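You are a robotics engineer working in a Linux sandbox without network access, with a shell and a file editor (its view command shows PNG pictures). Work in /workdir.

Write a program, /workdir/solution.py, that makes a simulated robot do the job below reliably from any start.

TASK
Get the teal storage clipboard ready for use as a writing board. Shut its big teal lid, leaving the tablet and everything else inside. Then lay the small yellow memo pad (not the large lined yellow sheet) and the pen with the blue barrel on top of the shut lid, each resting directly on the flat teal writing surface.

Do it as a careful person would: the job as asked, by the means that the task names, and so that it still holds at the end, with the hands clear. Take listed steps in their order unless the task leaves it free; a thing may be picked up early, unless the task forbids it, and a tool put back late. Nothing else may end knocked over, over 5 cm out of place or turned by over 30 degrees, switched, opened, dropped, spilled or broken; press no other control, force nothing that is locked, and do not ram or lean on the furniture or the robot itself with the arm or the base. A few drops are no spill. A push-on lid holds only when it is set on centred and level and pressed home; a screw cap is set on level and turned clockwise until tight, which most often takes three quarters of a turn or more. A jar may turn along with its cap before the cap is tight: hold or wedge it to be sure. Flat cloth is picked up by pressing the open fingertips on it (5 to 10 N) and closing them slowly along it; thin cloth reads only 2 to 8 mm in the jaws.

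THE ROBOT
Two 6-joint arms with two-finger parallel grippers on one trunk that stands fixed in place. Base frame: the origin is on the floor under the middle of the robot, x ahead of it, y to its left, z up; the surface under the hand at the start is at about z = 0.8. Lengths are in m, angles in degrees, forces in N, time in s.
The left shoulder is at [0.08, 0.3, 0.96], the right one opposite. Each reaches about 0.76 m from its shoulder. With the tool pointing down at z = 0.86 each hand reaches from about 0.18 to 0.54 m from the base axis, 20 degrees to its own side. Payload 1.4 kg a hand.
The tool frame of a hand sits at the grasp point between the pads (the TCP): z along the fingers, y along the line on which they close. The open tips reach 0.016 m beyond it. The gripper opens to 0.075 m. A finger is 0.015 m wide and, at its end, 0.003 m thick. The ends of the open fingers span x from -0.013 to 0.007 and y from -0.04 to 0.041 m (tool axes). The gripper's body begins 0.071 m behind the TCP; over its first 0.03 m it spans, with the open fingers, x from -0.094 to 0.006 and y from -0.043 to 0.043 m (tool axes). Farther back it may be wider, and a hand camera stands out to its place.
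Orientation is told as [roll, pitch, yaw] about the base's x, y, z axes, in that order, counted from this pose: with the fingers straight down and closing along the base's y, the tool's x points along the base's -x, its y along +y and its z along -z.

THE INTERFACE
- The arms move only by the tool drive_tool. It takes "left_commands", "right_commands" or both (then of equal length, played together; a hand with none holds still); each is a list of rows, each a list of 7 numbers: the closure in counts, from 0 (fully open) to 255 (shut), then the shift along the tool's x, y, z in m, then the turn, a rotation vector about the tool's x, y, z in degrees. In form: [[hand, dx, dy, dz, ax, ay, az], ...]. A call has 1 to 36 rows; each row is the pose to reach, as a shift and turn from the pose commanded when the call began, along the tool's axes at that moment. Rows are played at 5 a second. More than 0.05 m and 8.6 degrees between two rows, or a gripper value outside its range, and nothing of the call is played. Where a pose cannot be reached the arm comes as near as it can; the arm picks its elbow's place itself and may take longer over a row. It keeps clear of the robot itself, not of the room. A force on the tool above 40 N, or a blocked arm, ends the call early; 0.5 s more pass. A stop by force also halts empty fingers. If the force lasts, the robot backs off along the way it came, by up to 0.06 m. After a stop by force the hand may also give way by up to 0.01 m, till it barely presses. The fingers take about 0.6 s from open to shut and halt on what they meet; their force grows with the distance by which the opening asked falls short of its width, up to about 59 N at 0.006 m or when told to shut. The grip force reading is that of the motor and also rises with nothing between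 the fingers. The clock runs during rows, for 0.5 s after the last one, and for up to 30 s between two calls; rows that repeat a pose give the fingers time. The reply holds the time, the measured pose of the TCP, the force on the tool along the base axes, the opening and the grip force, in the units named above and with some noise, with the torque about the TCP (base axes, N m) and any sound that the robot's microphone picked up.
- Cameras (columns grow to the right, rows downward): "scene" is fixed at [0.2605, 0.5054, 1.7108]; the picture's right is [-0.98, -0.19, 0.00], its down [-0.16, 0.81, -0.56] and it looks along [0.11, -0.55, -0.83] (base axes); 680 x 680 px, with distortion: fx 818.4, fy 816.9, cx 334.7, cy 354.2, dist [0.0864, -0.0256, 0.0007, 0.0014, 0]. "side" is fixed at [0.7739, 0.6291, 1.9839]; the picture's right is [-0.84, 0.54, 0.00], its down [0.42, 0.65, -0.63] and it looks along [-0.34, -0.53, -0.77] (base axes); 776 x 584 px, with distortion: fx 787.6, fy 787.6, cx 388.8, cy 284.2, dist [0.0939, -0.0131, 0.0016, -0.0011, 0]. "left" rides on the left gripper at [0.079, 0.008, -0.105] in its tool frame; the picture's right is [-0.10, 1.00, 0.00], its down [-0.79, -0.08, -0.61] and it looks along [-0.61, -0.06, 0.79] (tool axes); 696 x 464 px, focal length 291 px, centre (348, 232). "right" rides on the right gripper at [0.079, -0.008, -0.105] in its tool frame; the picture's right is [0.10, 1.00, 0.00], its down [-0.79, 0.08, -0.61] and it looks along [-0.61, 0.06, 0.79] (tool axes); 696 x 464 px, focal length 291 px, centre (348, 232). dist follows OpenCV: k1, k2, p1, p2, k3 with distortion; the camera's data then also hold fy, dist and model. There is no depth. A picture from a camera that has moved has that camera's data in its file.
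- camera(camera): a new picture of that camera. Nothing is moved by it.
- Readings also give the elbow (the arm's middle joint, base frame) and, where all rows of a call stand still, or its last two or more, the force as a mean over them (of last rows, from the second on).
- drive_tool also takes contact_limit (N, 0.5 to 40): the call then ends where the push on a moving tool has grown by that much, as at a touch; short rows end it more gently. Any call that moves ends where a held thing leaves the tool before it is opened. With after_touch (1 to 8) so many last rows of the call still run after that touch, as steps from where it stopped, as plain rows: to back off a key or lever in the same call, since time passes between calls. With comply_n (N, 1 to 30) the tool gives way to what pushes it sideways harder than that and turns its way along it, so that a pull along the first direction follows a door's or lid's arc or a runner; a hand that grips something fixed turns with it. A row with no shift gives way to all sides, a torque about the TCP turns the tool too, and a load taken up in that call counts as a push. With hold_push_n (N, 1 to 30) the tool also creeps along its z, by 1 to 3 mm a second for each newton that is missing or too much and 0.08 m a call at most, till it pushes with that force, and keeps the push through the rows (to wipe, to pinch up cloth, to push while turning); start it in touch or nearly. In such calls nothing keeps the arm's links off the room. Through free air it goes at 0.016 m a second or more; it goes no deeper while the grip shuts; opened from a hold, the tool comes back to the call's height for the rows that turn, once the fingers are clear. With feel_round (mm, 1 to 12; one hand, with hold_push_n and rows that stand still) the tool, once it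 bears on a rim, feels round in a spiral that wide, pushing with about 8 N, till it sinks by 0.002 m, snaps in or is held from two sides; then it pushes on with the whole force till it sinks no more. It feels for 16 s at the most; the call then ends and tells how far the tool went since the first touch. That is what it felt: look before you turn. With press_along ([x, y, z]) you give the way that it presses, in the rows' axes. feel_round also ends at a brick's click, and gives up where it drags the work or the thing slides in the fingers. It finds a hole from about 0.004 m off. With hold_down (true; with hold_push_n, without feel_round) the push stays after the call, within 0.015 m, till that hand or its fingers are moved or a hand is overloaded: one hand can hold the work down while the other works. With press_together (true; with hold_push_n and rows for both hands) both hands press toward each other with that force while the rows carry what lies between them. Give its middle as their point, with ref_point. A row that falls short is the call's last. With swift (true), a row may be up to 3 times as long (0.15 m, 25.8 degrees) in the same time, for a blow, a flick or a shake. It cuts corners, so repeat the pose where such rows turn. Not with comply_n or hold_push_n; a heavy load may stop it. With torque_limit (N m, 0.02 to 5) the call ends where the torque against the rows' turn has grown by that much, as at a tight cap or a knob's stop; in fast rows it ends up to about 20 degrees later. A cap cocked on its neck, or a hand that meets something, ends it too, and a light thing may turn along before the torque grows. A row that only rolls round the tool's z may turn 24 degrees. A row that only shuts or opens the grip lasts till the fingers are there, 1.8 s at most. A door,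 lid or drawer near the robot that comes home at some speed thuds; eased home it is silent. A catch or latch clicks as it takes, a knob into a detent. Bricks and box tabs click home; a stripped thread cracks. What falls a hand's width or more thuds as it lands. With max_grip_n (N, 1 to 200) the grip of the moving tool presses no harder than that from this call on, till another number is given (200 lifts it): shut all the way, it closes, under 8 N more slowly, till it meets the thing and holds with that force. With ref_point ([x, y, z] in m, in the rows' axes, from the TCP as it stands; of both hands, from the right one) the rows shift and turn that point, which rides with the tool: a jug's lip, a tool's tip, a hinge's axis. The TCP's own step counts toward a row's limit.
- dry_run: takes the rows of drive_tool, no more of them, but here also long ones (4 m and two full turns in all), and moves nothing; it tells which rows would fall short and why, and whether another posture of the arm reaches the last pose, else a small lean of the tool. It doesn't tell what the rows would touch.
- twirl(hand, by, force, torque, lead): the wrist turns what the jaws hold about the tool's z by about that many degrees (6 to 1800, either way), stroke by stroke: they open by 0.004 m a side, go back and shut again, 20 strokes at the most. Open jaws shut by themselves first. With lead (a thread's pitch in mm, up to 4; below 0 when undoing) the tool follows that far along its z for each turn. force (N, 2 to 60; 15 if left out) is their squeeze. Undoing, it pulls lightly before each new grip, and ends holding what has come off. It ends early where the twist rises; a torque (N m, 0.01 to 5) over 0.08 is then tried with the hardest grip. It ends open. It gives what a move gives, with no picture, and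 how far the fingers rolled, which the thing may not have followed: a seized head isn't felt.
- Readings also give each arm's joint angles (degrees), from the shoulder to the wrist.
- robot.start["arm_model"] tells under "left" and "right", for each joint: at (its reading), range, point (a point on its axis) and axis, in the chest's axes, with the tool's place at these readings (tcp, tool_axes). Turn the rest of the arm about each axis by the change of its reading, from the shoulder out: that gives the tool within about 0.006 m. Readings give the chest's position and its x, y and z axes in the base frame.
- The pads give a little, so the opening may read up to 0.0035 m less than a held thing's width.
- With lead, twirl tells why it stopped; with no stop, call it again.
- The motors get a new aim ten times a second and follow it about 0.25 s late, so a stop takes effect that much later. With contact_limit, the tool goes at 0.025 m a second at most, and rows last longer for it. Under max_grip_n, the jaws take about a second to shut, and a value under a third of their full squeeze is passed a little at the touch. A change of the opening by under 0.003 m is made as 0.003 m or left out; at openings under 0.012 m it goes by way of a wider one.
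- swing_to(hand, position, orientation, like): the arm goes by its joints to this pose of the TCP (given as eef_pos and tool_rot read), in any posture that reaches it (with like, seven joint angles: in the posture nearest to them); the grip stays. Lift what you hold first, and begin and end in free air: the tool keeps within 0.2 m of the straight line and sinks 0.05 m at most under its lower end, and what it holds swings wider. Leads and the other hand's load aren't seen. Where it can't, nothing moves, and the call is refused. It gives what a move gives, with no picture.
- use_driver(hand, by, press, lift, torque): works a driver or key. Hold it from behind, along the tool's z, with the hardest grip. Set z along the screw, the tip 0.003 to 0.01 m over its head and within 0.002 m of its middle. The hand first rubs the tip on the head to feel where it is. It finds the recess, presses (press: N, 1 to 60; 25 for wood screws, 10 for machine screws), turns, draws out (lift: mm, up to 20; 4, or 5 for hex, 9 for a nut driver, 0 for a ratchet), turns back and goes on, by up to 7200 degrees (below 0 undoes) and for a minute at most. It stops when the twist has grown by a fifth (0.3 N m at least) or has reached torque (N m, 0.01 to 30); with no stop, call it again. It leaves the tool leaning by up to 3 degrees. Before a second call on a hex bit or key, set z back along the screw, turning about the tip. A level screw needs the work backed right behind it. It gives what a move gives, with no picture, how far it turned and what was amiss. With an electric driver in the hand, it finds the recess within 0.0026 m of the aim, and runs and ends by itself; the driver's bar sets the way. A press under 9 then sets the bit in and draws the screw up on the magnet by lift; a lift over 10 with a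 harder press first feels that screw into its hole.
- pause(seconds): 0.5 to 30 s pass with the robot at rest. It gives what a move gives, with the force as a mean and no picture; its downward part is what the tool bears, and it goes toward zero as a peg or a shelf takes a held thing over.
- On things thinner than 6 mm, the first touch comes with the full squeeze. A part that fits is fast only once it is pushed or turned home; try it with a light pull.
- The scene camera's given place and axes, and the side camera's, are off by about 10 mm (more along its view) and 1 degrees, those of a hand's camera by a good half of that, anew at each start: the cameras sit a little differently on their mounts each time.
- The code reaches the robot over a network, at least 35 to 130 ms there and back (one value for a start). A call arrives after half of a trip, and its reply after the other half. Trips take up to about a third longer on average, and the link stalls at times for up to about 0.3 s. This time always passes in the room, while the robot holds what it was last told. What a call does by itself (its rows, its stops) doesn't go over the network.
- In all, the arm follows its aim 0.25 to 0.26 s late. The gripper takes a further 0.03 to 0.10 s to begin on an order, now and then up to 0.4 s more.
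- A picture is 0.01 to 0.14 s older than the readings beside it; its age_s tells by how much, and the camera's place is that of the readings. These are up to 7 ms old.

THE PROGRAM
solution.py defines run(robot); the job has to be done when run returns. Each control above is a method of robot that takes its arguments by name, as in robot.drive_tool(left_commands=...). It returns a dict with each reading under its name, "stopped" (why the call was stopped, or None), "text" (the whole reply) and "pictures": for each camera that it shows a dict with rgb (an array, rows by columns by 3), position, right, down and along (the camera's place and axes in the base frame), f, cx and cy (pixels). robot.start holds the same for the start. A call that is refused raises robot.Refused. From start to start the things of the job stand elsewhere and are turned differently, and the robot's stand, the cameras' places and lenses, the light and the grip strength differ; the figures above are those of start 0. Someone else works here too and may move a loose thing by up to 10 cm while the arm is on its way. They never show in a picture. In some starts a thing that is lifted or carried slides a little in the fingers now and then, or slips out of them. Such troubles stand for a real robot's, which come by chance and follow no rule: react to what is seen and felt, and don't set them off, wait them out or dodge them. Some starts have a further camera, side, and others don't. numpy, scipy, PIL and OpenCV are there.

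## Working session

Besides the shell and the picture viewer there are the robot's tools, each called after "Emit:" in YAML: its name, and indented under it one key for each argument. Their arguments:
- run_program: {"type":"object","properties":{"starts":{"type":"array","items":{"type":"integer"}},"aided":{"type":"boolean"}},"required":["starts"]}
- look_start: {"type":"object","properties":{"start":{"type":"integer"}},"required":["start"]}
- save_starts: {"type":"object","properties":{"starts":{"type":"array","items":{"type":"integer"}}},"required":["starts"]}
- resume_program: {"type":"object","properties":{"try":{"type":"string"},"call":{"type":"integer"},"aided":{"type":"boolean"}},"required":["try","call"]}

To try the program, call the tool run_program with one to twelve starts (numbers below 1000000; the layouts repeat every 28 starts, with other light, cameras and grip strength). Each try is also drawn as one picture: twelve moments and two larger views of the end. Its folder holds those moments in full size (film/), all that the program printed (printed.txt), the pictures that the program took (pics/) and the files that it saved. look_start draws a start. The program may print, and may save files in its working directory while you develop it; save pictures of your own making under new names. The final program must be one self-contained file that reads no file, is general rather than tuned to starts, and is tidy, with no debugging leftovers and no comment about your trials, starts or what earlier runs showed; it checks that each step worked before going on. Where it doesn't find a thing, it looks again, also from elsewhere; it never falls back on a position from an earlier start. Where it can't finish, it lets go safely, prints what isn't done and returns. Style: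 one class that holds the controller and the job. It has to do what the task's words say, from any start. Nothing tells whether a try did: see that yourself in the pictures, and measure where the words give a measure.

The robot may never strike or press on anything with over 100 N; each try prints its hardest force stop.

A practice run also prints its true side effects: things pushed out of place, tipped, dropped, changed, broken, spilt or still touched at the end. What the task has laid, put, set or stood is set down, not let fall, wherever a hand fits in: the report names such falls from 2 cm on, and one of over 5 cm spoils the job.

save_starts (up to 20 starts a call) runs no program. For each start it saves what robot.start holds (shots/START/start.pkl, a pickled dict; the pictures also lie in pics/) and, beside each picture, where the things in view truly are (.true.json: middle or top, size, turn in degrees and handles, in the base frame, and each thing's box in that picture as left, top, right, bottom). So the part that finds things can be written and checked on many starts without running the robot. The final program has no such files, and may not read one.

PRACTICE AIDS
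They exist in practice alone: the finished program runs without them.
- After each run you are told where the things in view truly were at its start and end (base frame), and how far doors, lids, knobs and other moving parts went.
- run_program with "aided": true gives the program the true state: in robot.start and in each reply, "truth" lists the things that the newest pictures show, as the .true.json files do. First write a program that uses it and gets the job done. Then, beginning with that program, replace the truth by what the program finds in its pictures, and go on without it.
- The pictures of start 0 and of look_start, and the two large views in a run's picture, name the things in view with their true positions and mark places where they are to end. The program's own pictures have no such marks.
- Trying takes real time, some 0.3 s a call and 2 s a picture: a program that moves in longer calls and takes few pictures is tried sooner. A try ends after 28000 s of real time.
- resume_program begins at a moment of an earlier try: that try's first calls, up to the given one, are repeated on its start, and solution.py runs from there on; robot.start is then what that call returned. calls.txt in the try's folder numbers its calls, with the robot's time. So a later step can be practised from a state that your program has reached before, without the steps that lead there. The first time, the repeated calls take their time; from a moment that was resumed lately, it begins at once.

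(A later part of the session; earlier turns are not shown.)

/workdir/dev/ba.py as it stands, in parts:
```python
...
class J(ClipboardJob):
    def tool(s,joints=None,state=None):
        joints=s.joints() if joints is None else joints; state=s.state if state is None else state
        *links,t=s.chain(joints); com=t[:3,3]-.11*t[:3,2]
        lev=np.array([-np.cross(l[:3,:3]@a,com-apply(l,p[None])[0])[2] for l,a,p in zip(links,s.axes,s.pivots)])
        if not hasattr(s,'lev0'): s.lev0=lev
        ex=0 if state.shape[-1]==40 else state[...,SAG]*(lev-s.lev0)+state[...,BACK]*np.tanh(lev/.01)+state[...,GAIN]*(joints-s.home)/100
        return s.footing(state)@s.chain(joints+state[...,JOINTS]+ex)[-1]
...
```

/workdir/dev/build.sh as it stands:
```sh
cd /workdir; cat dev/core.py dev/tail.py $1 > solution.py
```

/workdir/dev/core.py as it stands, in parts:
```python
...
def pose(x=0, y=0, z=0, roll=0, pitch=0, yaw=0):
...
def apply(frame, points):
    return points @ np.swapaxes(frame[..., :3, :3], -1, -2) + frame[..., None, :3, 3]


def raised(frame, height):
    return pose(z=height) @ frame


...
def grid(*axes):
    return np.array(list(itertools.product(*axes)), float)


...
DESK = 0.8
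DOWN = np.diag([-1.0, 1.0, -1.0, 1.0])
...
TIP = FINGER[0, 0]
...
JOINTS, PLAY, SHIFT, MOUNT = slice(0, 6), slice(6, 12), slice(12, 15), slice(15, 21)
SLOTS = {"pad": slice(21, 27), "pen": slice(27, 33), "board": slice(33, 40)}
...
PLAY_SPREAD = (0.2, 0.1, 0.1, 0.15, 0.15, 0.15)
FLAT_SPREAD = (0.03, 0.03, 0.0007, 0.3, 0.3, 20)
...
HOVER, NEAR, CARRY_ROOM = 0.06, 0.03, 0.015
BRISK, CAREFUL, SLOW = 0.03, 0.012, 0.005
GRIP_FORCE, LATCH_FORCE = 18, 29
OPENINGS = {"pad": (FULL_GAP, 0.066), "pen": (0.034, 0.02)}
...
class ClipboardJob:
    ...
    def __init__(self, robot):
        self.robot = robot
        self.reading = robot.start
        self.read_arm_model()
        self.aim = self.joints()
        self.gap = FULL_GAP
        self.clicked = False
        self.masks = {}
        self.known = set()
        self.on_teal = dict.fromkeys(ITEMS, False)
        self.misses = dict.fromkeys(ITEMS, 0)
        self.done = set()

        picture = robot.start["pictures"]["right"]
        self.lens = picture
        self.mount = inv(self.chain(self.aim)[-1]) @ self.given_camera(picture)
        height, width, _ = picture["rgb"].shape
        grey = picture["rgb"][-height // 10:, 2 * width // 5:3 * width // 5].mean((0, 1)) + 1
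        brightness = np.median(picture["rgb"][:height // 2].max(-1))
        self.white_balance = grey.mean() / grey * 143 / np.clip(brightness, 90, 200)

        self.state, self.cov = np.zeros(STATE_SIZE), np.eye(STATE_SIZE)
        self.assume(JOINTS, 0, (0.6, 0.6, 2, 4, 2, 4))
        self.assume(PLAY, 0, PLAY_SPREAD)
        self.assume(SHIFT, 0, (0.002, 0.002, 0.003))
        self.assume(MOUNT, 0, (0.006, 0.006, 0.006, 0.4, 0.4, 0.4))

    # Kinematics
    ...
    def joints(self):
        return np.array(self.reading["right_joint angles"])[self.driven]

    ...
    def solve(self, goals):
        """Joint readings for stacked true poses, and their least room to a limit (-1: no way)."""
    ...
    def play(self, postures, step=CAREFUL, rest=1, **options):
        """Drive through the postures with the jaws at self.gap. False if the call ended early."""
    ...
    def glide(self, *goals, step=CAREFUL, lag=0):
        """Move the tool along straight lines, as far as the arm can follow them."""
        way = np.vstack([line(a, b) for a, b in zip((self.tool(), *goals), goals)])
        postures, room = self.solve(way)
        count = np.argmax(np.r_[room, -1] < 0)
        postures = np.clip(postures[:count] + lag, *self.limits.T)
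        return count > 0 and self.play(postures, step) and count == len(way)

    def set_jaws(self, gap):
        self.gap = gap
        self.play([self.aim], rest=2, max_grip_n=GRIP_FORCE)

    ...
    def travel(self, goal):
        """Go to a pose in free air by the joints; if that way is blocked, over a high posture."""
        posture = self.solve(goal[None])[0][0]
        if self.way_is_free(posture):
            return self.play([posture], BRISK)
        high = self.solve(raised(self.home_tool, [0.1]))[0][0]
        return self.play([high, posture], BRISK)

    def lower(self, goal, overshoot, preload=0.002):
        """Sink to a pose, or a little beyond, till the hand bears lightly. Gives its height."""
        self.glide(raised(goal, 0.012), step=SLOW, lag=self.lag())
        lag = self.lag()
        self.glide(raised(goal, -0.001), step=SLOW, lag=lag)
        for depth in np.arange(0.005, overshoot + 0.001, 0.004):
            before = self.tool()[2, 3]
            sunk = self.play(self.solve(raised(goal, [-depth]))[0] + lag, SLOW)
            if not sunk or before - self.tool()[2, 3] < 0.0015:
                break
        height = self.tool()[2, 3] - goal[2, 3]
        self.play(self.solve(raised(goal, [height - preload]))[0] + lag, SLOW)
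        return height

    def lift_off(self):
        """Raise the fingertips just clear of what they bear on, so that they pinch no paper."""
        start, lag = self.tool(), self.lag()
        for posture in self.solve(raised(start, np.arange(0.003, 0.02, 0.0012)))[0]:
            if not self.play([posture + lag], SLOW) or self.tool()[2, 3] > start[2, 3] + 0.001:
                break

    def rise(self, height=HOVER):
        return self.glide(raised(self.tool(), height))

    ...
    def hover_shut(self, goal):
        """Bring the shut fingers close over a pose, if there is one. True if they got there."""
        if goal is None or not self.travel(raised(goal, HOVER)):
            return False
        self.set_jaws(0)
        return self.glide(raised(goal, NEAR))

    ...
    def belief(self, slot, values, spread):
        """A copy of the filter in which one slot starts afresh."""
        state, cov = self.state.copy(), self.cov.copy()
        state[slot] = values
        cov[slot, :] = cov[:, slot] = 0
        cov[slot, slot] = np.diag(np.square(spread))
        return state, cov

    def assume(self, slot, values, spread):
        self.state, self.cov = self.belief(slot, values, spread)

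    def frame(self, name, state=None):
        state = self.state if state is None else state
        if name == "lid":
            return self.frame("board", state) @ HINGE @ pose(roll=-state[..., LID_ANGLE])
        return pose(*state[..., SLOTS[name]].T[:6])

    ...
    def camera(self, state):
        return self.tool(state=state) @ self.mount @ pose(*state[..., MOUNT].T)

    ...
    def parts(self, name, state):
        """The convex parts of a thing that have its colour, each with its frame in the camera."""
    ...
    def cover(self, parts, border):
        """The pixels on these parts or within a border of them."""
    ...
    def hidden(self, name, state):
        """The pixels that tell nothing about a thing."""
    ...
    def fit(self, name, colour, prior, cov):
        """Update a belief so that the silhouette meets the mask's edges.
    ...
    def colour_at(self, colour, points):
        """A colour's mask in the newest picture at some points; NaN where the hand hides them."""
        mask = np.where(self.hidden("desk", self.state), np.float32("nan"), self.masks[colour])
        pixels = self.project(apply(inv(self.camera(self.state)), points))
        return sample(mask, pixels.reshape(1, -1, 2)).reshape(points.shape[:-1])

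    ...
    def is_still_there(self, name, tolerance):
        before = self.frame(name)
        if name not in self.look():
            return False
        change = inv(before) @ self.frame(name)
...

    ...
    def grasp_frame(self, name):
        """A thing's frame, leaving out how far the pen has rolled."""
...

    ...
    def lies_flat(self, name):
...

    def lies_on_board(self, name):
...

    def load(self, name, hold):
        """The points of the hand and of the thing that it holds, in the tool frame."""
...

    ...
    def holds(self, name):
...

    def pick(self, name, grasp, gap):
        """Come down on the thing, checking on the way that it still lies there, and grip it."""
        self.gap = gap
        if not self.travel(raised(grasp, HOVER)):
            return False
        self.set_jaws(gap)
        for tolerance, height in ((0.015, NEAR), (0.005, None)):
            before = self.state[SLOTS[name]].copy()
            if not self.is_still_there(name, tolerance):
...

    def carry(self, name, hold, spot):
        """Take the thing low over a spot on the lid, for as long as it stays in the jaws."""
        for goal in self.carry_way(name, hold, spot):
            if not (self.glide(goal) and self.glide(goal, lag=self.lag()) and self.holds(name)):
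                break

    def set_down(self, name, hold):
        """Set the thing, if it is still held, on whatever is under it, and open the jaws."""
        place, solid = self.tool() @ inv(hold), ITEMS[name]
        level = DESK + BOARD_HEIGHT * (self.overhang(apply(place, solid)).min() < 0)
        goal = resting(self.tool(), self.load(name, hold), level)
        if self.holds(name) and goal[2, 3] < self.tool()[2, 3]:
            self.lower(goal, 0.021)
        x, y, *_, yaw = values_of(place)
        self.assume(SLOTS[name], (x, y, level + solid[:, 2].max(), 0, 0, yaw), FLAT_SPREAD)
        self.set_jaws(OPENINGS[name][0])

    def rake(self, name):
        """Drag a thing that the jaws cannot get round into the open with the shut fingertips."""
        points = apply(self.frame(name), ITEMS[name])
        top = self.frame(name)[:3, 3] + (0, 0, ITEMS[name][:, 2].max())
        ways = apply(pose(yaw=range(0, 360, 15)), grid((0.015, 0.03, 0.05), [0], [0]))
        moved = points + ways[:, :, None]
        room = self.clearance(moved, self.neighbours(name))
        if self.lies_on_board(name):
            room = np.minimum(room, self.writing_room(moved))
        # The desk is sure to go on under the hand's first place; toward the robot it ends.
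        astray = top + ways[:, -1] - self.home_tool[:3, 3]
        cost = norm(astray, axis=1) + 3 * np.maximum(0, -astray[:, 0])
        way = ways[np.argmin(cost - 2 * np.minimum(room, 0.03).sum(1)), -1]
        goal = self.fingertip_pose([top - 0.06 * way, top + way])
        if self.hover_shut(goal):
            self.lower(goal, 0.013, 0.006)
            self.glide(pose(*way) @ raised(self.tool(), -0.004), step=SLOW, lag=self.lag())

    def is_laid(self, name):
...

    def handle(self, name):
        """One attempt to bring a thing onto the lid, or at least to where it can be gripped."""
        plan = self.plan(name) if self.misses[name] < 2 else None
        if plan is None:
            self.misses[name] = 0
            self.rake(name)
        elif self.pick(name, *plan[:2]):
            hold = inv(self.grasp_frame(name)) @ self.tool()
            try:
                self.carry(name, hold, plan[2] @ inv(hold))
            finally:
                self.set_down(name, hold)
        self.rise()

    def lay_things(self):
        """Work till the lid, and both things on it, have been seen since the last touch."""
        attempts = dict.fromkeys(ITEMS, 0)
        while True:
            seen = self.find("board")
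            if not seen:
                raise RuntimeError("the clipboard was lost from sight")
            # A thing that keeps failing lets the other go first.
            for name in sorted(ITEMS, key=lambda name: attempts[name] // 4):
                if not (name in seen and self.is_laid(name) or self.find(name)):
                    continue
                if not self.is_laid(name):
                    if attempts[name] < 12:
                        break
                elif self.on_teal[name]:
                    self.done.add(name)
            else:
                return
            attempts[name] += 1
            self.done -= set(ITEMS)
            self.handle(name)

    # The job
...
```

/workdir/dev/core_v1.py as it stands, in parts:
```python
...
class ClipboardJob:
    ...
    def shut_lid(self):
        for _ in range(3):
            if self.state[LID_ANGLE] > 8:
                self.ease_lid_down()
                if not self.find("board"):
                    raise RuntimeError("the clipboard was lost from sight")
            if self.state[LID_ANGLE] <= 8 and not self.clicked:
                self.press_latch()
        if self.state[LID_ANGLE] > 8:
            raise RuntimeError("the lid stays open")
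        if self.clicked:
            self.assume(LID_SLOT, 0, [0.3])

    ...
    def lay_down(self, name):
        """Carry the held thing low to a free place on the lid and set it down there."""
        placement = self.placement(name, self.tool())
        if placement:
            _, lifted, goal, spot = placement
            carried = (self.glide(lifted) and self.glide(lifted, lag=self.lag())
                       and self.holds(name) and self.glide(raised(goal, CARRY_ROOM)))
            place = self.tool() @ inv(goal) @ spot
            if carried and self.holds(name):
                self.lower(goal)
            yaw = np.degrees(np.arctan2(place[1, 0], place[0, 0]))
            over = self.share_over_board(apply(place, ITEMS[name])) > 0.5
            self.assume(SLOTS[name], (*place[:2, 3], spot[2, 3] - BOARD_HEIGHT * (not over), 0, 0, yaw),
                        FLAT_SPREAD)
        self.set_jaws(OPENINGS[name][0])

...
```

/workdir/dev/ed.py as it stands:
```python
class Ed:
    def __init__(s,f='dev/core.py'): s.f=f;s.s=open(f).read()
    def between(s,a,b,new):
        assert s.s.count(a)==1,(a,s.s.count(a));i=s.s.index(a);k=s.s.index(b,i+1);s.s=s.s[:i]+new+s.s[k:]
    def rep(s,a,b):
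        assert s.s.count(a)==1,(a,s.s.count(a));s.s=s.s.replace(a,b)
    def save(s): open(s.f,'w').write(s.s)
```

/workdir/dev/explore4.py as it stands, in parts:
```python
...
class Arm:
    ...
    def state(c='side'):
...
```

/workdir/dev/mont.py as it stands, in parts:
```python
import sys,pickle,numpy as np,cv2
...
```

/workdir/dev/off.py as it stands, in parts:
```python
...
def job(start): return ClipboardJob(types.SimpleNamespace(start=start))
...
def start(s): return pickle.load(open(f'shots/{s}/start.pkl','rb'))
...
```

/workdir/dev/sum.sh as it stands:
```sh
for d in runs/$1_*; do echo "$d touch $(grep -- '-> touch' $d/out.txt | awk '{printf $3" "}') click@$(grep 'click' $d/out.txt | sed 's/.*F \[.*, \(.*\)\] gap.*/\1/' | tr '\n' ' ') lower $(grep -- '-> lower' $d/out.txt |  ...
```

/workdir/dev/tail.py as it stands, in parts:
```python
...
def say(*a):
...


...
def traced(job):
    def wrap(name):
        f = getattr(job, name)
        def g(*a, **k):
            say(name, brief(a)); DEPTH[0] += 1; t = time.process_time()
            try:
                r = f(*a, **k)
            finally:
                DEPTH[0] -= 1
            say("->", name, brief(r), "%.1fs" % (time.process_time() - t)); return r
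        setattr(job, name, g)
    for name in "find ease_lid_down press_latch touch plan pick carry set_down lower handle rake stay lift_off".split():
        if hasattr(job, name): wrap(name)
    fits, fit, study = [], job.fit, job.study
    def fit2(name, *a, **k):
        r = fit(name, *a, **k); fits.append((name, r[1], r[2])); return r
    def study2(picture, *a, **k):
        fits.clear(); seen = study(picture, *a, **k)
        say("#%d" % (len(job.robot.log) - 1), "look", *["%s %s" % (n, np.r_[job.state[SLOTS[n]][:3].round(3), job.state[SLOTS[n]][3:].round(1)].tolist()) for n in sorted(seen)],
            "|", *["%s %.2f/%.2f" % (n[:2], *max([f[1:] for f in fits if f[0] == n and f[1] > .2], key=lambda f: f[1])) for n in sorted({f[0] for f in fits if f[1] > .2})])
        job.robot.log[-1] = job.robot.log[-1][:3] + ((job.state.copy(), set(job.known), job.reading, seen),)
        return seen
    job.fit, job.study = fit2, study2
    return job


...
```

View /workdir/dev/m0.png

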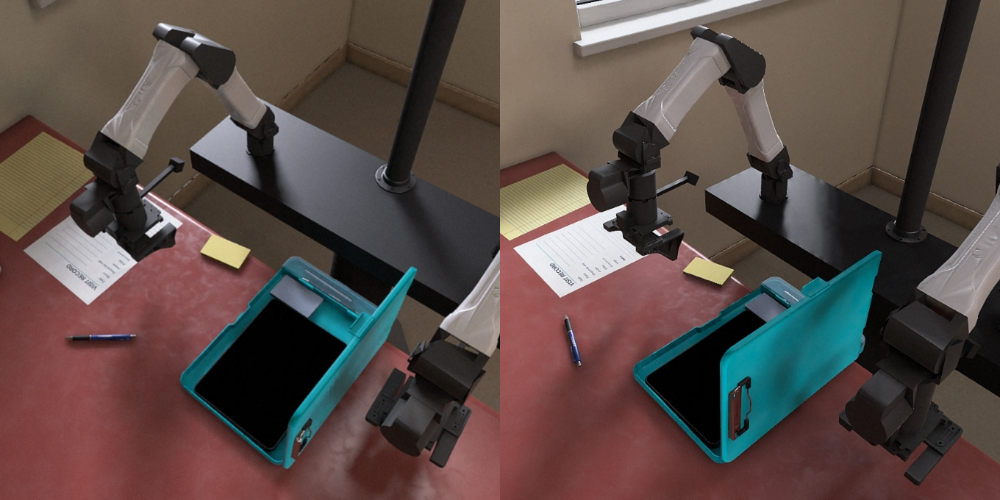

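```bash
cd /workdir && cat > dev/e1.py <<'EOF'
from ed import Ed
e=Ed()
e.between('    def lower(self','    def lift_off','''    def lower(self, goal, overshoot=0.03, firmly=False):
        """Sink to a pose, or beyond it, till the hand bears on something. Gives its height."""
        self.glide(raised(goal, 0.012), step=SLOW, lag=self.lag())
        lag = self.lag()
        for posture in self.solve(raised(goal, -np.arange(0.001, overshoot, 0.004)))[0]:
            before = self.tool()[2, 3]
            if not self.play([posture + lag], SLOW):
                break
            pushes = self.reading["right_ft_force"][2] > (FIRM_PUSH if firmly else LIGHT_PUSH)
            if pushes and before - self.tool()[2, 3] < 0.0015:
                break
        height = self.tool()[2, 3] - goal[2, 3]
        if not firmly:
            self.play(self.solve(raised(goal, [height - 0.002]))[0] + lag, SLOW)
        return height

''')
e.rep('GRIP_FORCE, LATCH_FORCE = 18, 29','LIGHT_PUSH, FIRM_PUSH, GRIP_FORCE, LATCH_FORCE = 2.5, 5, 18, 29')
e.between('    def pick(self','    def carry(self','''    def home_in(self, name, grasp, gap):
        """Come close over a thing, correcting the grasp by sight. None if it lies elsewhere."""
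        self.gap = gap
        if not self.travel(raised(grasp, HOVER)):
            return None
        self.set_jaws(gap)
        for tolerance in (0, 0.004, 0.007, 0.01):
            before = self.state[SLOTS[name]].copy()
            # From close by, the newest picture has to outweigh the older ones.
            self.cov[SLOTS[name], SLOTS[name]] += np.diag(np.square((0.005, 0.005, 0, 0, 0, 2)))
            if not self.is_still_there(name, 0.015):
                return None
            now = self.state[SLOTS[name]]
            turn = (now[5] - before[5] + 90) % 180 - 90
            grasp = pose(*now[:3], yaw=turn) @ pose(*-before[:3]) @ grasp
            if norm((now - before)[:3]) < tolerance:
                break
            self.glide(raised(grasp, NEAR))
        return grasp

    def grip(self, name, grasp):
        """Sink round the thing and shut the jaws. True if they hold it."""
        gap = self.gap
        landing = apply(grasp, grid((-0.004, 0.004), (-gap / 2, gap / 2), [TIP]))
        on_paper = np.nanmax(np.r_[0, self.colour_at("paper", landing)]) > 0.5
        # Only beside a thing that lies flat do the fingertips find something to stop on.
        borne = self.lies_flat(name) and not self.lies_on_board(name)
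        # A slanting hand has to sink on while its lower finger closes in.
        firmly = borne and not on_paper and abs(grasp[2, 1]) > 0.05
        if self.lower(grasp, 0.03 if borne else 0.002, firmly) < 0.02:
            if on_paper:
                self.lift_off()
            self.set_jaws(0)
            if self.holds(name):
                return True
            self.set_jaws(gap)
        self.misses[name] += 1
        return False

''')
e.rep('self.lower(goal, 0.021)','self.lower(goal)')
e.rep('''            self.lower(goal, 0.013, 0.006)
            self.glide(pose(*way) @ raised(self.tool(), -0.004), step=SLOW, lag=self.lag())
''','''            self.lower(goal, firmly=True)
            self.glide(pose(*way) @ raised(self.tool(), -0.002), step=SLOW, lag=self.lag())
''')
e.between('    def handle(self','    def lay_things','''    def handle(self, name):
        """One attempt to bring a thing onto the lid, or at least to where it can be gripped.

        True if it only showed that the thing lies elsewhere.
        """
        plan = self.plan(name) if self.misses[name] < 2 else None
        if plan is None:
            self.misses[name] = 0
            self.rake(name)
            return False
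        grasp = self.home_in(name, *plan[:2])
        if grasp is None:
            return name in self.seen
        if self.grip(name, grasp):
            hold = inv(self.grasp_frame(name)) @ self.tool()
            try:
                self.carry(name, hold, plan[2] @ inv(hold))
            finally:
                self.set_down(name, hold)
        return False

''')
e.rep('''            self.handle(name)
''','''            for _ in range(3):
                moved = self.handle(name)
                self.rise()
                if not moved:
                    break
''')
e.rep('''        self.known = set()
''','''        self.known, self.seen = set(), set()
''')
e.rep('''        self.assume(PLAY, 0, PLAY_SPREAD)
        return seen
''','''        self.assume(PLAY, 0, PLAY_SPREAD)
        self.seen = seen
        return seen
''')
e.save()
t=Ed('dev/tail.py');t.rep('plan pick carry','plan home_in grip carry');t.save()
t=Ed('dev/sum.sh');t.rep("'-> pick'","'-> grip'");t.save()
EOF
python3 dev/e1.py; cat > dev/x_sag.py <<'EOF'

class Exp(ClipboardJob):
    def work(self):
        super().work()
        for x, lean, twist in ((.35,0,0),(.45,0,0),(.52,0,0),(.57,0,0),(.57,20,0),(.6,10,0),(.62,15,0),(.62,25,0),(.62,40,0),(.65,25,0),(.68,35,0),(.62,20,60),(.62,20,-60)):
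            goal = pose(x, -0.27, DESK) @ pose(pitch=-lean) @ DOWN @ pose(z=-TIP, yaw=twist)
            if self.solve(raised(goal, [0, 0.03]))[1].min() < 0: continue
            self.hover_shut(goal)
            h = self.lower(goal, firmly=True)
            say("PROBE", x, lean, twist, "%.1f" % (h * 1e3), self.joints().round(), self.reading["right_ft_force"], self.lag().round(1))
            self.rise(0.03)


JOB = Exp
EOF
sh dev/build.sh dev/x_sag.py; python3 -c "import solution"
```

```text
(no output)
```

Emit:
run_program:
  starts: [116,123]
  aided: true

```text
start 116: the program ran to its end; ended at 288 s after 176 calls; force stops 0; side effects: none; picture: runs/018_start116/film.png
truly, at the start (base frame, m): teal clipboard lid middle [0.449, 0.182, 0.941], turned to 91.0 degrees (shut 0.0, open 110.0); memo pad middle [0.314, -0.199, 0.804], turned -79.0 degrees; teal clipboard writing board top [0.435, 0.184, 0.941], turned 89.0 degrees; blue ballpoint pen middle [0.627, -0.264, 0.805], turned -51.0 degrees; visit form middle [0.445, -0.442, 0.8], its own corners [[0.309, -0.329, 0.8], [0.302, -0.545, 0.801], [0.581, -0.555, 0.8], [0.588, -0.339, 0.8]], 100% lying open; teal clipboard clip middle [0.571, 0.185, 0.941], turned to -0.0 degrees (shut 0.0, open 50.0); blue pen button middle [0.583, -0.21, 0.805], slid to -0.0 (shut 0.0, open 0.005); teal clipboard latch middle [0.425, 0.171, 1.063], turned to -0.0 degrees (shut 0.0, open 30.0); teal storage clipboard middle [0.421, 0.048, 0.814], turned -91.0 degrees; tablet middle [0.47, 0.048, 0.81], turned -90.0 degrees; tablet volume-down key middle [0.507, -0.044, 0.812], slid to -0.0 (shut 0.0, open 0.001); teal clipboard pen flap middle [0.258, 0.05, 0.825], turned to -0.0 degrees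 (shut 0.0, open 91.0); black ballpoint pen middle [0.27, 0.039, 0.808], turned -90.0 degrees; tablet volume-up key middle [0.529, -0.044, 0.812], slid to -0.0 (shut 0.0, open 0.001); memo pad middle [0.313, -0.009, 0.807], turned -91.0 degrees; tablet power key middle [0.567, -0.044, 0.812], slid to -0.0 (shut 0.0, open 0.001)
truly, at the end (base frame, m): teal clipboard lid middle [0.446, 0.047, 0.826], turned to -0.0 degrees (shut 0.0, open 110.0); memo pad middle [0.347, 0.028, 0.832], turned -94.0 degrees; teal clipboard writing board top [0.433, 0.047, 0.828], turned -91.0 degrees; blue ballpoint pen middle [0.445, 0.068, 0.833], turned -36.0 degrees; visit form middle [0.445, -0.442, 0.8], its own corners [[0.309, -0.329, 0.8], [0.302, -0.545, 0.801], [0.581, -0.555, 0.8], [0.588, -0.339, 0.8]], 100% lying open; lab request pad middle [0.425, 0.615, 0.805], turned -84.0 degrees; teal clipboard latch middle [0.421, -0.075, 0.812], turned to -0.0 degrees (shut 0.0, open 30.0); blue pen button middle [0.388, 0.108, 0.833], slid to -0.0 (shut 0.0, open 0.005); teal storage clipboard middle [0.421, 0.047, 0.814], turned -91.0 degrees; teal clipboard pen flap middle [0.258, 0.05, 0.825], turned to -0.0 degrees (shut 0.0, open 91.0); black ballpoint pen middle [0.27, 0.039, 0.808], turned -90.0 degrees; pen pot middle [0.715, 0.52, 0.849], turned -90.0 degrees; touch stylus middle [0.251, 0.029, 0.807], turned 88.0 degrees; rubber stamp middle [0.63, 0.685, 0.839], turned -82.0 degrees; teal clipboard clip middle [0.568, 0.045, 0.831], turned to -0.0 degrees (shut 0.0, open 50.0); screen cloth middle [0.392, 0.79, 0.801], its own corners [[0.312, 0.865, 0.801], [0.319, 0.72, 0.801], [0.464, 0.72, 0.801], [0.457, 0.864, 0.801]], 100% lying open
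truly, parts that move: teal clipboard lid turns from 0 (shut) to 110 (open) degrees: 91 at the start, -0 to 91 on the way, -0 at the end; teal clipboard clip turns from 0 (shut) to 50 (open) degrees: -0 at the start, -0 to -0 on the way, -0 at the end; blue pen button slides from 0 (shut) to 5 (open) mm: -0 at the start, -0 to -0 on the way, -0 at the end; teal clipboard latch turns from 0 (shut) to 30 (open) degrees: -0 at the start, -0 to 7.5 on the way, -0 at the end; tablet volume-down key slides from 0 (shut) to 1 (open) mm: -0 at the start, -0 to -0 on the way, -0 at the end; teal clipboard pen flap turns from 0 (shut) to 91 (open) degrees: -0 at the start, -0 to -0 on the way, -0 at the end; tablet volume-up key slides from 0 (shut) to 1 (open) mm: -0 at the start, -0 to -0 on the way, -0 at the end; tablet power key slides from 0 (shut) to 1 (open) mm: -0 at the start, -0 to -0 on the way, -0 at the end
The clipboard is ready.

start 123: the program ran to its end; ended at 227 s after 136 calls; force stops 0; side effects: none; picture: runs/018_start123/film.png
truly, at the start (base frame, m): teal clipboard lid middle [0.449, 0.132, 0.941], turned to 91.0 degrees (shut 0.0, open 110.0); memo pad middle [0.319, -0.241, 0.804], turned 109.0 degrees; teal clipboard writing board top [0.435, 0.134, 0.941], turned 89.0 degrees; blue ballpoint pen middle [0.631, -0.271, 0.805], turned -110.0 degrees; visit form middle [0.445, -0.492, 0.8], its own corners [[0.309, -0.379, 0.8], [0.302, -0.595, 0.801], [0.581, -0.605, 0.8], [0.588, -0.389, 0.8]], 100% lying open; teal clipboard clip middle [0.571, 0.135, 0.941], turned to -0.0 degrees (shut 0.0, open 50.0); tablet volume-down key middle [0.507, -0.094, 0.812], slid to -0.0 (shut 0.0, open 0.001); teal clipboard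 latch middle [0.425, 0.121, 1.063], turned to -0.0 degrees (shut 0.0, open 30.0); tablet volume-up key middle [0.529, -0.094, 0.812], slid to -0.0 (shut 0.0, open 0.001); memo pad middle [0.313, -0.059, 0.807], turned -91.0 degrees; lab request pad middle [0.425, 0.565, 0.805], turned -84.0 degrees; blue pen button middle [0.654, -0.205, 0.805], slid to -0.0 (shut 0.0, open 0.005); teal storage clipboard middle [0.421, -0.002, 0.814], turned -91.0 degrees; tablet middle [0.47, -0.002, 0.81], turned -90.0 degrees; touch stylus middle [0.251, -0.021, 0.807], turned 88.0 degrees; black ballpoint pen middle [0.27, -0.011, 0.808], turned -90.0 degrees
truly, at the end (base frame, m): teal clipboard lid middle [0.446, -0.003, 0.826], turned to -0.0 degrees (shut 0.0, open 110.0); memo pad middle [0.347, -0.042, 0.832], turned 94.0 degrees; teal clipboard writing board top [0.433, -0.003, 0.828], turned -91.0 degrees; blue ballpoint pen middle [0.461, -0.036, 0.833], turned -50.0 degrees; lab request pad middle [0.425, 0.565, 0.805], turned -84.0 degrees; teal clipboard latch middle [0.421, -0.125, 0.812], turned to -0.0 degrees (shut 0.0, open 30.0); visit form middle [0.445, -0.492, 0.8], its own corners [[0.309, -0.379, 0.8], [0.302, -0.595, 0.801], [0.581, -0.605, 0.8], [0.588, -0.389, 0.8]], 100% lying open; teal storage clipboard middle [0.421, -0.002, 0.814], turned -91.0 degrees; blue pen button middle [0.416, 0.017, 0.833], slid to -0.0 (shut 0.0, open 0.005); touch stylus middle [0.251, -0.021, 0.807], turned 88.0 degrees; black ballpoint pen middle [0.27, -0.01, 0.808], turned -90.0 degrees; teal clipboard pen flap middle [0.257, 0.001, 0.825], turned to -0.0 degrees (shut 0.0, open 91.0); screen cloth middle [0.392, 0.74, 0.801], its own corners [[0.312, 0.815, 0.801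], [0.319, 0.67, 0.801], [0.464, 0.67, 0.801], [0.457, 0.814, 0.801]], 100% lying open; black pen button middle [0.269, 0.059, 0.808], slid to -0.0 (shut 0.0, open 0.005); teal clipboard clip middle [0.568, -0.005, 0.831], turned to -0.0 degrees (shut 0.0, open 50.0); pen pot middle [0.715, 0.47, 0.849], turned -90.0 degrees
truly, parts that move: teal clipboard lid turns from 0 (shut) to 110 (open) degrees: 91 at the start, -0 to 91 on the way, -0 at the end; teal clipboard clip turns from 0 (shut) to 50 (open) degrees: -0 at the start, -0 to -0 on the way, -0 at the end; tablet volume-down key slides from 0 (shut) to 1 (open) mm: -0 at the start, -0 to -0 on the way, -0 at the end; teal clipboard latch turns from 0 (shut) to 30 (open) degrees: -0 at the start, -0 to 7.9 on the way, -0 at the end; tablet volume-up key slides from 0 (shut) to 1 (open) mm: -0 at the start, -0 to -0 on the way, -0 at the end; blue pen button slides from 0 (shut) to 5 (open) mm: -0 at the start, -0 to -0 on the way, -0 at the end; teal clipboard pen flap turns from 0 (shut) to 91 (open) degrees: -0 at the start, -0 to -0 on the way, -0 at the end; ink pad lid turns from 0 (shut) to 115 (open) degrees: -0 at the start, -0 to -0 on the way, -0 at the end
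The clipboard is ready.
```

```bash
cd /workdir && for s in 116 123; do grep PROBE runs/018_start$s/out.txt; sed -n '/handle (pen)/,/-> set_down/p' runs/018_start$s/out.txt | cut -c1-150 | grep -v '^ *\(plan\|-> handle\|lower\|grip\|home_in\|carry\)' | head -48; done
```

```text
PROBE 0.35 0 0 -1.8 [  6.  21. 119.  35.  91.   1.] [0.1, -0.2, 6.8] [ 0.2  1.5  0.9 -1.6  0.6  0.2]
PROBE 0.45 0 0 -1.0 [ 5. 39. 89. 47. 91. -0.] [1.3, -0.5, 5.2] [-0.4  1.3  1.1 -1.5 -0.  -0.4]
PROBE 0.52 0 0 0.2 [ 4. 56. 59. 60. 91. -1.] [4.9, 0.7, 6.6] [-0.4  1.4  1.4 -1.6 -0.3 -0.1]
PROBE 0.57 20 0 1.0 [ 4. 45. 78. 32. 92. -1.] [-3.4, 0.9, 6.1] [-0.2  1.4  0.7 -1.1  0.  -0.2]
PROBE 0.62 15 0 7.9 [ 4. 67. 36. 58. 92. -1.] [8.8, 1.2, 6.8] [-0.4 -0.   2.4 -2.9  0.   0.2]
PROBE 0.62 25 0 1.2 [ 4. 53. 66. 32. 93. -1.] [1.1, 0.2, 5.8] [-0.4  1.7  1.3 -2.3  0.1 -0.3]
PROBE 0.62 40 0 1.6 [ 5. 42. 93.  1. 94. -2.] [-2.0, 0.5, 6.3] [-0.   1.8  1.  -1.6  0.1  0.1]
PROBE 0.65 25 0 5.7 [ 4. 61. 50. 39. 92. -1.] [-1.0, -0.3, 6.7] [-0.2  1.1  1.2 -2.1 -0.2  0.3]
PROBE 0.68 35 0 4.5 [ 4. 58. 59. 22. 93. -2.] [1.2, 1.0, 5.5] [-0.3  1.7  0.6 -1.1  0.4 -0.3]
PROBE 0.62 20 60 0.6 [-0. 52. 67. 35. 90. 55.] [-0.1, 0.0, 5.8] [-0.2  1.5  0.7 -1.   0.1  0.2]
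PROBE 0.62 20 -60 1.1 [  8.  54.  63.  38.  94. -57.] [2.8, 2.1, 5.2] [-0.1  1.2  1.1 -1.4  0.4 -0.4]
handle (pen)
  -> plan (<[ 0.617 -0.257  0.817] [  6. -20. -52.]>, 0.0340, <[0.445 0.065 0.845] [  7. -20. -37.]>) 0.9s
    #60 d 24 <[ 0.616 -0.254  0.882] [  7. -20. -52.]> low 0.8633 F [-5.8, -0.8, -1.2] gap 0.0331  
    #61 d 3 <[ 0.616 -0.254  0.882] [  7. -20. -52.]> low 0.8633 F [-6.0, 0.2, 0.4] gap 0.0331  
    #62 look pen [0.636, -0.273, 0.805, 0.0, 0.0, -51.4] | pe 1.00/0.99
  -> home_in None 0.3s
#63 d 4 <[ 0.617 -0.256  0.917] [  7. -20. -52.]> low 0.8987 F [-11.7, -1.8, -3.0] gap 0.0331  
handle (pen)
  -> plan (<[ 0.632 -0.27   0.816] [  7. -30. -55.]>, 0.0340, <[0.444 0.066 0.845] [  7. -30. -40.]>) 1.0s
    #64 d 3 <[ 0.631 -0.271  0.867] [  6. -29. -54.]> low 0.8501 F [16.1, 2.1, 1.1] gap 0.0331  
    #65 d 3 <[ 0.631 -0.271  0.868] [  6. -29. -54.]> low 0.8505 F [8.0, 1.1, 0.0] gap 0.0331  
    #66 look pen [0.633, -0.268, 0.805, 0.0, 0.0, -51.0] | pa 1.00/0.71 pe 0.81/0.99
    #67 d 4 <[ 0.628 -0.265  0.84 ] [  6. -29. -54.]> low 0.8221 F [6.9, 1.4, 0.5] gap 0.0331  
    #68 look pen [0.632, -0.265, 0.805, 0.0, 0.0, -51.0] | pe 1.00/0.96
  -> home_in <[ 0.628 -0.262  0.816] [  7. -30. -54.]> 0.5s
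      #69 d 4 <[ 0.628 -0.262  0.829] [  7. -30. -54.]> low 0.8114 F [6.1, 0.8, -0.6] gap 0.0331  
      #70 d 4 <[ 0.629 -0.261  0.821] [  8. -30. -55.]> low 0.8034 F [3.8, 0.9, 0.6] gap 0.0331  
      #71 d 2 <[ 0.629 -0.262  0.819] [  8. -30. -55.]> low 0.8014 F [5.1, 1.0, 2.5] gap 0.0331  
      #72 d 2 <[ 0.629 -0.261  0.819] [  8. -30. -55.]> low 0.8015 F [3.1, 1.1, 2.9] gap 0.0331  
      #73 d 2 <[ 0.629 -0.262  0.819] [  8. -30. -55.]> low 0.8008 F [6.0, 1.0, 4.9] gap 0.0331  
      #74 d 2 <[ 0.63  -0.261  0.819] [  8. -30. -55.]> low 0.8009 F [4.9, 0.8, 5.3] gap 0.0331  
    -> lower 0.0026 0.0s
    #75 d 3 <[ 0.632 -0.263  0.817] [  8. -31. -55.]> low 0.8008 F [-7.2, -1.2, 2.3] gap 0.0088  
  -> grip True 0.1s
    #76 d 6 <[ 0.628 -0.264  0.847] [  7. -31. -54.]> low 0.8310 F [-1.2, -0.1, -2.7] gap 0.0088  
    #77 d 3 <[ 0.632 -0.263  0.862] [  8. -31. -55.]> low 0.8460 F [5.9, 0.3, 0.6] gap 0.0088  
    #78 d 35 <[0.442 0.067 0.865] [  9. -31. -40.]> low 0.8482 F [-2.5, -4.2, -1.1] gap 0.0088  
    #79 d 2 <[0.443 0.066 0.859] [  8. -31. -41.]> low 0.8432 F [-6.7, -9.2, -1.9] gap 0.0088  
  -> carry None 0.1s
  set_down (pen, <[-0.002  0.001  0.012] [  8. -31.  -4.]>)
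      #80 d 2 <[0.443 0.066 0.859] [  8. -31. -41.]> low 0.8428 F [1.7, 0.2, -0.3] gap 0.0088  
      #81 d 4 <[0.444 0.067 0.851] [  9. -31. -41.]> low 0.8348 F [1.5, 2.0, 3.3] gap 0.0088  
      #82 d 2 <[0.445 0.067 0.851] [  9. -31. -41.]> low 0.8342 F [3.5, 5.2, 5.2] gap 0.0088  
      #83 d 3 <[0.445 0.067 0.851] [  9. -31. -41.]> low 0.8350 F [-1.9, -1.3, 1.6] gap 0.0088  
    -> lower 0.0047 0.1s
    #84 d 3 <[0.446 0.068 0.852] [  9. -31. -41.]> low 0.8340 F [-3.8, -5.3, -0.1] gap 0.0339  
  -> set_down None 0.1s
PROBE 0.35 0 0 0.0 [  4.  28. 110.  47.  90.   6.] [-1.8, 1.1, 5.1] [-0.2  1.3  0.8 -1.5  0.3  0.1]
PROBE 0.45 0 0 0.5 [ 3. 48. 76. 61. 89.  5.] [2.1, 0.1, 5.5] [-0.2  1.3  0.6 -1.6  0.1 -0.2]
PROBE 0.57 20 0 2.8 [ 3. 55. 61. 48. 90.  5.] [2.1, 0.2, 6.9] [-0.2  1.8  0.4 -1.2  0.4 -0.2]
PROBE 0.62 25 0 7.8 [ 3. 65. 43. 52. 91.  4.] [8.2, 1.2, 6.3] [-0.1  0.2  2.4 -3.9  0.3 -0.3]
PROBE 0.62 40 0 5.0 [ 3. 49. 80. 15. 92.  4.] [-0.9, 0.5, 7.2] [-0.2  1.8  1.2 -2.3 -0.1 -0.2]
PROBE 0.62 20 60 7.2 [-1. 65. 44. 54. 89. 61.] [10.1, -1.5, 5.4] [-0.1  0.7  0.5 -1.2  0.3 -0.1]
PROBE 0.62 20 -60 7.0 [  7.  66.  42.  55.  93. -52.] [1.6, 0.4, 6.0] [-0.1  1.3  0.5 -1.6 -0.6 -0. ]
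handle (pen)
  -> plan (<[ 0.629 -0.27   0.817] [-14. -29.  77.]>, 0.0340, <[ 0.45  -0.031  0.845] [-14. -29. 137.]>) 0.7s
    #59 d 8 <[ 0.629 -0.268  0.881] [-14. -29.  77.]> low 0.8610 F [5.4, 0.2, 0.6] gap 0.0359  
    #60 d 3 <[ 0.63  -0.268  0.882] [-14. -29.  77.]> low 0.8630 F [6.0, 1.1, 1.4] gap 0.0329  
    #61 look board [0.419, -0.004, 0.8, 0.2, -0.1, -0.8, -0.0] pen [0.628, -0.262, 0.805, -0.0, -0.1, -110.3] | bo 0.24/0.89 pa 0.21/0.23 pe 1.00/0.93
    #62 d 4 <[ 0.622 -0.266  0.839] [-13. -29.  76.]> low 0.8198 F [12.4, 0.0, 0.4] gap 0.0329  
    #63 look pen [0.632, -0.261, 0.804, -0.0, -0.1, -110.7] | pa 0.33/0.23 pe 1.00/0.66
  -> home_in <[ 0.628 -0.266  0.816] [-14. -29.  76.]> 0.8s
      #64 d 4 <[ 0.63  -0.266  0.843] [-15. -30.  77.]> low 0.8232 F [4.9, 0.2, 0.7] gap 0.0329  
      #65 d 7 <[ 0.63  -0.265  0.826] [-15. -29.  76.]> low 0.8067 F [5.2, -2.0, 4.8] gap 0.0329  
      #66 d 2 <[ 0.63  -0.266  0.826] [-15. -29.  76.]> low 0.8062 F [7.1, -0.9, 7.5] gap 0.0329  
    -> lower 0.0092 0.0s
    #67 d 3 <[ 0.629 -0.264  0.824] [-14. -30.  76.]> low 0.8071 F [1.1, -0.6, 2.6] gap 0.0089  
  -> grip True 0.0s
    #68 d 7 <[ 0.628 -0.265  0.861] [-14. -30.  76.]> low 0.8440 F [0.6, -0.7, -1.7] gap 0.0089  
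    #69 d 2 <[ 0.63  -0.265  0.876] [-15. -30.  76.]> low 0.8597 F [-1.4, 0.6, 1.0] gap 0.0089  
    #70 d 25 <[ 0.448 -0.033  0.865] [-14. -30. 136.]> low 0.8486 F [-3.1, -1.4, -1.6] gap 0.0089  
    #71 d 2 <[ 0.45  -0.031  0.869] [-14. -30. 137.]> low 0.8523 F [-3.7, -1.6, -0.9] gap 0.0089  
  -> carry None 0.1s
  set_down (pen, <[ 0.003 -0.001  0.019] [ -14.  -30. -173.]>)
      #72 d 2 <[ 0.452 -0.031  0.869] [-15. -30. 137.]> low 0.8524 F [-3.1, -0.8, -0.2] gap 0.0089  
      #73 d 5 <[ 0.453 -0.031  0.853] [-15. -30. 137.]> low 0.8365 F [-0.5, -0.8, 2.0] gap 0.0089  
      #74 d 2 <[ 0.453 -0.031  0.85 ] [-15. -30. 137.]> low 0.8328 F [-2.3, -0.7, 0.9] gap 0.0089  
      #75 d 2 <[ 0.453 -0.029  0.848] [-15. -30. 138.]> low 0.8314 F [-2.3, -0.4, 2.1] gap 0.0089  
      #76 d 2 <[ 0.453 -0.029  0.848] [-16. -30. 138.]> low 0.8317 F [-5.7, -3.2, 3.5] gap 0.0089  
      #77 d 3 <[ 0.453 -0.029  0.848] [-16. -30. 138.]> low 0.8317 F [-4.8, -1.6, 0.6] gap 0.0089  
    -> lower -0.0039 0.1s
    #78 d 3 <[ 0.458 -0.025  0.852] [-17. -29. 139.]> low 0.8316 F [-0.7, -0.6, 1.6] gap 0.034  
  -> set_down None 0.1s
```

```bash
cd /workdir && cat > dev/pm.py <<'EOF'
from off import *
import glob
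from multiprocessing import Pool
def variant(rgb,sat,size,off=0.08,lo=201,hi=275):
    smooth = cv2.GaussianBlur((rgb / 255).astype(np.float32), (0, 0), 0.8)
    mask = cv2.inRange(cv2.cvtColor(smooth + off, cv2.COLOR_RGB2HSV), (lo,sat,0),(hi,1,9))
    mask = cv2.morphologyEx(mask, cv2.MORPH_CLOSE, np.ones((size, size), np.uint8))
    return cv2.medianBlur(mask, 3).astype(np.float32) / 255
V=[(.26,7),(.26,11),(.26,15),(.2,7),(.2,11),(.17,7),(.17,11)]
def one(d):
    L=pickle.load(open(d+'/log.pkl','rb'));j=job(L[0][2]);out=[]
    if len(L[0][3][0])!=40: return out
    ids=[i for i,l in enumerate(L) if l[3] and 'pen' in l[3][3]]
    for i in ids[::max(1,len(ids)//14)]:
        n,kw,rep,x=L[i]
        j.state,j.known,j.reading,seen=x;j.cov=np.diag([1e-8]*40);j.assume(PLAY,0,PLAY_SPREAD)
        rgb=rep['pictures']['right']['rgb']*j.white_balance
        b=j.belief(SLOTS['pen'],j.state[SLOTS['pen']],FLAT_SPREAD)
        dist=norm((j.camera(j.state)-j.frame('pen'))[:3,3])
        out.append((d[5:],i,dist,j.frame('pen')[2,3],[j.fit('pen',variant(rgb,*v),*b)[2] for v in V]))
    return out
if __name__=='__main__':
    R=sum(Pool(6).map(one,sorted(glob.glob('runs/01[0346789]*'))),[])
    M=np.array([r[-1] for r in R]);print(len(R),V);print('mean',M.mean(0));print('<.8',(M<.8).sum(0));print('<.7',(M<.7).sum(0))
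    for r in sorted(R,key=lambda r:min(r[-1]))[:22]: print(r[0],r[1],'%.2f %.3f'%r[2:4],np.round(r[-1],2))
EOF
nproc; time python3 dev/pm.py; python3 - <<'EOF'
import pickle,glob
for d in sorted(glob.glob('/workdir/runs/01[07]*'))+sorted(glob.glob('/workdir/shots/*')):
    s=pickle.load(open(d+'/log.pkl','rb'))[0][2] if 'runs' in d else pickle.load(open(d+'/start.pkl','rb'))
    print(d.split('/')[-1],s['chest position'],end='; ')
EOF
```

```text
2
208 [(0.26, 7), (0.26, 11), (0.26, 15), (0.2, 7), (0.2, 11), (0.17, 7), (0.17, 11)]
mean [0.91  0.913 0.915 0.937 0.938 0.944 0.944]
<.8 [26 22 20  6  6  5  5]
<.7 [4 4 4 1 1 0 0]
017_start123 65 0.16 0.805 [0.61 0.62 0.62 0.72 0.74 0.79 0.78]
010_start41 30 0.35 0.805 [0.61 0.67 0.69 0.85 0.85 0.88 0.88]
010_start40 51 0.44 0.805 [0.61 0.63 0.63 0.66 0.68 0.72 0.72]
018_start123 63 0.16 0.804 [0.65 0.66 0.66 0.81 0.81 0.88 0.88]
017_start123 81 0.16 0.805 [0.71 0.71 0.71 0.8  0.81 0.82 0.82]
018_start116 59 0.31 0.805 [0.71 0.73 0.73 0.88 0.91 0.91 0.91]
010_start40 30 0.38 0.805 [0.72 0.71 0.71 0.73 0.74 0.73 0.74]
017_start116 68 0.32 0.806 [0.73 0.77 0.77 0.87 0.92 0.92 0.92]
010_start40 57 0.16 0.805 [0.75 0.75 0.75 0.8  0.8  0.81 0.81]
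017_start116 108 0.31 0.805 [0.75 0.79 0.79 0.92 0.94 0.95 0.95]
010_start40 53 0.30 0.805 [0.75 0.76 0.77 0.86 0.86 0.86 0.86]
013_start68 83 0.44 0.805 [0.76 0.76 0.76 0.81 0.81 0.86 0.86]
017_start116 92 0.31 0.805 [0.76 0.8  0.82 0.93 0.94 0.94 0.94]
017_start116 76 0.31 0.805 [0.76 0.81 0.84 0.93 0.93 0.93 0.93]
017_start121 71 0.18 0.804 [0.76 0.76 0.78 0.84 0.85 0.85 0.86]
017_start116 140 0.31 0.805 [0.77 0.77 0.77 0.94 0.94 0.95 0.95]
010_start40 75 0.45 0.833 [0.77 0.77 0.77 0.81 0.81 0.82 0.82]
017_start116 164 0.31 0.805 [0.77 0.8  0.81 0.93 0.95 0.96 0.96]
017_start116 124 0.31 0.805 [0.78 0.81 0.81 0.95 0.95 0.96 0.96]
013_start68 53 0.34 0.805 [0.79 0.79 0.79 0.81 0.81 0.81 0.81]
010_start40 55 0.18 0.805 [0.79 0.79 0.79 0.82 0.82 0.82 0.82]
014_start29 386 0.52 0.833 [0.79 0.79 0.79 0.79 0.79 0.79 0.79]
010_start30 [-0.0001, 0.0002, 0.9598]; 010_start34 [0.0, -0.0002, 0.9598]; 010_start35 [0.0, 0.0, 0.9599]; 010_start38 [-0.0001, -0.0, 0.9602]; 010_start40 [0.0, -0.0, 0.9599]; 010_start41 [0.0001, -0.0, 0.9602]; 017_start112 [0.0, -0.0001, 0.9601]; 017_start115 [0.0001, -0.0, 0.9599]; 017_start116 [-0.0, 0.0, 0.96]; 017_start119 [-0.0, -0.0002, 0.96]; 017_start121 [-0.0001, 0.0001, 0.9598]; 017_start123 [-0.0, -0.0, 0.9599]; 0 [0.0001, 0.0, 0.9599]; 1 [0.0, -0.0, 0.9597]; 10 [0.0001, -0.0, 0.96]; 11 [0.0001, 0.0, 0.96]; 12 [-0.0002, 0.0001, 0.96]; 13 [-0.0, -0.0001, 0.96]; 2 [-0.0001, 0.0001, 0.96]; 28 [-0.0001, 0.0002, 0.9599]; 29 [-0.0, -0.0, 0.96]; 3 [0.0, 0.0001, 0.9599]; 30 [-0.0001, 0.0002, 0.9598]; 31 [0.0, -0.0001, 0.96]; 32 [-0.0, -0.0002, 0.9602]; 33 [0.0, 0.0, 0.9599]; 34 [0.0, -0.0002, 0.9598]; 35 [0.0, 0.0, 0.9599]; 36 [0.0001, 0.0001, 0.96]; 37 [0.0001, -0.0001, 0.9599]; 38 [-0.0001, -0.0, 0.9602]; 39 [-0.0001, -0.0, 0.9599]; 4 [-0.0001, 0.0001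, 0.96]; 40 [0.0, -0.0, 0.9599]; 41 [0.0001, -0.0, 0.9602]; 5 [0.0001, -0.0001, 0.9602]; 56 [0.0002, 0.0001, 0.9601]; 57 [0.0001, -0.0001, 0.9601]; 58 [-0.0002, -0.0001, 0.96]; 59 [-0.0, 0.0, 0.9599]; 6 [0.0001, 0.0, 0.9602]; 60 [0.0, -0.0002, 0.9601]; 61 [0.0, 0.0, 0.9599]; 62 [-0.0, 0.0, 0.9602]; 63 [0.0001, -0.0, 0.96]; 64 [0.0, 0.0001, 0.96]; 65 [-0.0, 0.0002, 0.9599]; 66 [-0.0, 0.0001, 0.9599]; 67 [0.0, -0.0, 0.9598]; 68 [-0.0001, 0.0002, 0.9601]; 69 [0.0, -0.0, 0.9601]; 7 [0.0, -0.0001, 0.9599]; 8 [-0.0001, 0.0002, 0.96]; 84 [-0.0001, -0.0003, 0.9599]; 85 [-0.0001, -0.0002, 0.9601]; 86 [-0.0, -0.0, 0.96]; 87 [-0.0001, -0.0001, 0.96]; 88 [-0.0, 0.0001, 0.96]; 89 [-0.0001, 0.0001, 0.9601]; 9 [-0.0001, -0.0001, 0.9601]; 90 [0.0, -0.0, 0.9601]; 91 [0.0001, -0.0, 0.9601]; 92 [0.0001, 0.0001, 0.9598]; 93 [-0.0001, -0.0, 0.9601]; 94 [-0.0001, -0.0001, 0.96]; 95 [0.0002, -0.0, 0.96]; 
real	0m40.733s
user	1m3.270s
sys	0m2.137s
```

```bash
cd /workdir && cat > dev/pm2.py <<'EOF'
from pm import *
V=[(.26,7),(.2,7),(.17,7),(.13,7)]
def one(d):
    L=pickle.load(open(d+'/log.pkl','rb'));j=job(L[0][2]);out=[]
    if len(L[0][3][0])!=40: return out
    ids=[i for i,l in enumerate(L) if l[3] and 'pen' in l[3][3]]
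    for i in ids[::max(1,len(ids)//25)]:
        n,kw,rep,x=L[i]
        j.state,j.known,j.reading,seen=x
        rgb=rep['pictures']['right']['rgb']*j.white_balance
        c=j.cover(j.parts('pen',j.state),10);near=j.cover(j.parts('pen',j.state),40);h=j.hidden('pen',j.state)
        ms=[variant(rgb,*v) for v in V]
        out.append((d[5:],i,[int((m*~c*~h).sum()) for m in ms],[int((m*~c*~h*near).sum()) for m in ms]))
    return out
if __name__=='__main__':
    R=sum(Pool(2).map(one,sorted(glob.glob('runs/01[0346789]*'))),[])
    print(len(R),np.mean([r[2] for r in R],0),np.mean([r[3] for r in R],0))
    for r in sorted(R,key=lambda r:-r[2][2])[:8]: print(r)
    print()
    for r in sorted(R,key=lambda r:-r[3][2])[:8]: print(r)
EOF
python3 dev/pm2.py
```

```text
345 [  9.278  24.71   39.484 107.07 ] [0.02  0.02  0.026 0.026]
('017_start121', 29, [123, 311, 935, 1093], [0, 0, 0, 0])
('014_start94', 225, [0, 112, 525, 1675], [0, 0, 0, 0])
('017_start121', 90, [49, 306, 351, 378], [0, 0, 0, 0])
('016_start122', 503, [171, 206, 249, 376], [0, 0, 0, 0])
('013_start33', 373, [135, 214, 246, 826], [0, 0, 0, 0])
('016_start63', 190, [47, 98, 170, 222], [0, 0, 0, 0])
('016_start122', 350, [129, 157, 169, 227], [0, 0, 0, 0])
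('014_start94', 244, [13, 52, 165, 407], [0, 0, 0, 0])

('014_start29', 187, [7, 7, 7, 7], [7, 7, 7, 7])
('014_start94', 228, [0, 87, 89, 89], [0, 0, 2, 2])
('010_start30', 56, [0, 0, 0, 0], [0, 0, 0, 0])
('010_start30', 58, [6, 30, 43, 114], [0, 0, 0, 0])
('010_start30', 60, [0, 37, 107, 228], [0, 0, 0, 0])
('010_start30', 77, [0, 77, 131, 260], [0, 0, 0, 0])
('010_start34', 28, [62, 83, 95, 129], [0, 0, 0, 0])
('010_start34', 31, [0, 0, 0, 0], [0, 0, 0, 0])
```

```bash
cd /workdir && cat > dev/pm3.py <<'EOF'
from pm import *
ims=[]
for d,i in (('017_start121',29),('014_start94',225),('017_start121',90),('013_start33',373)):
    L=pickle.load(open('runs/'+d+'/log.pkl','rb'));j=job(L[0][2]);rgb=L[i][2]['pictures']['right']['rgb']
    m=variant(rgb*j.white_balance,.17,7)>.5;im=rgb.copy();im[m]=(0,255,0);ims.append(im)
save(ims,2,.8)
EOF
python3 dev/pm3.py
```

```text
(no output)
```

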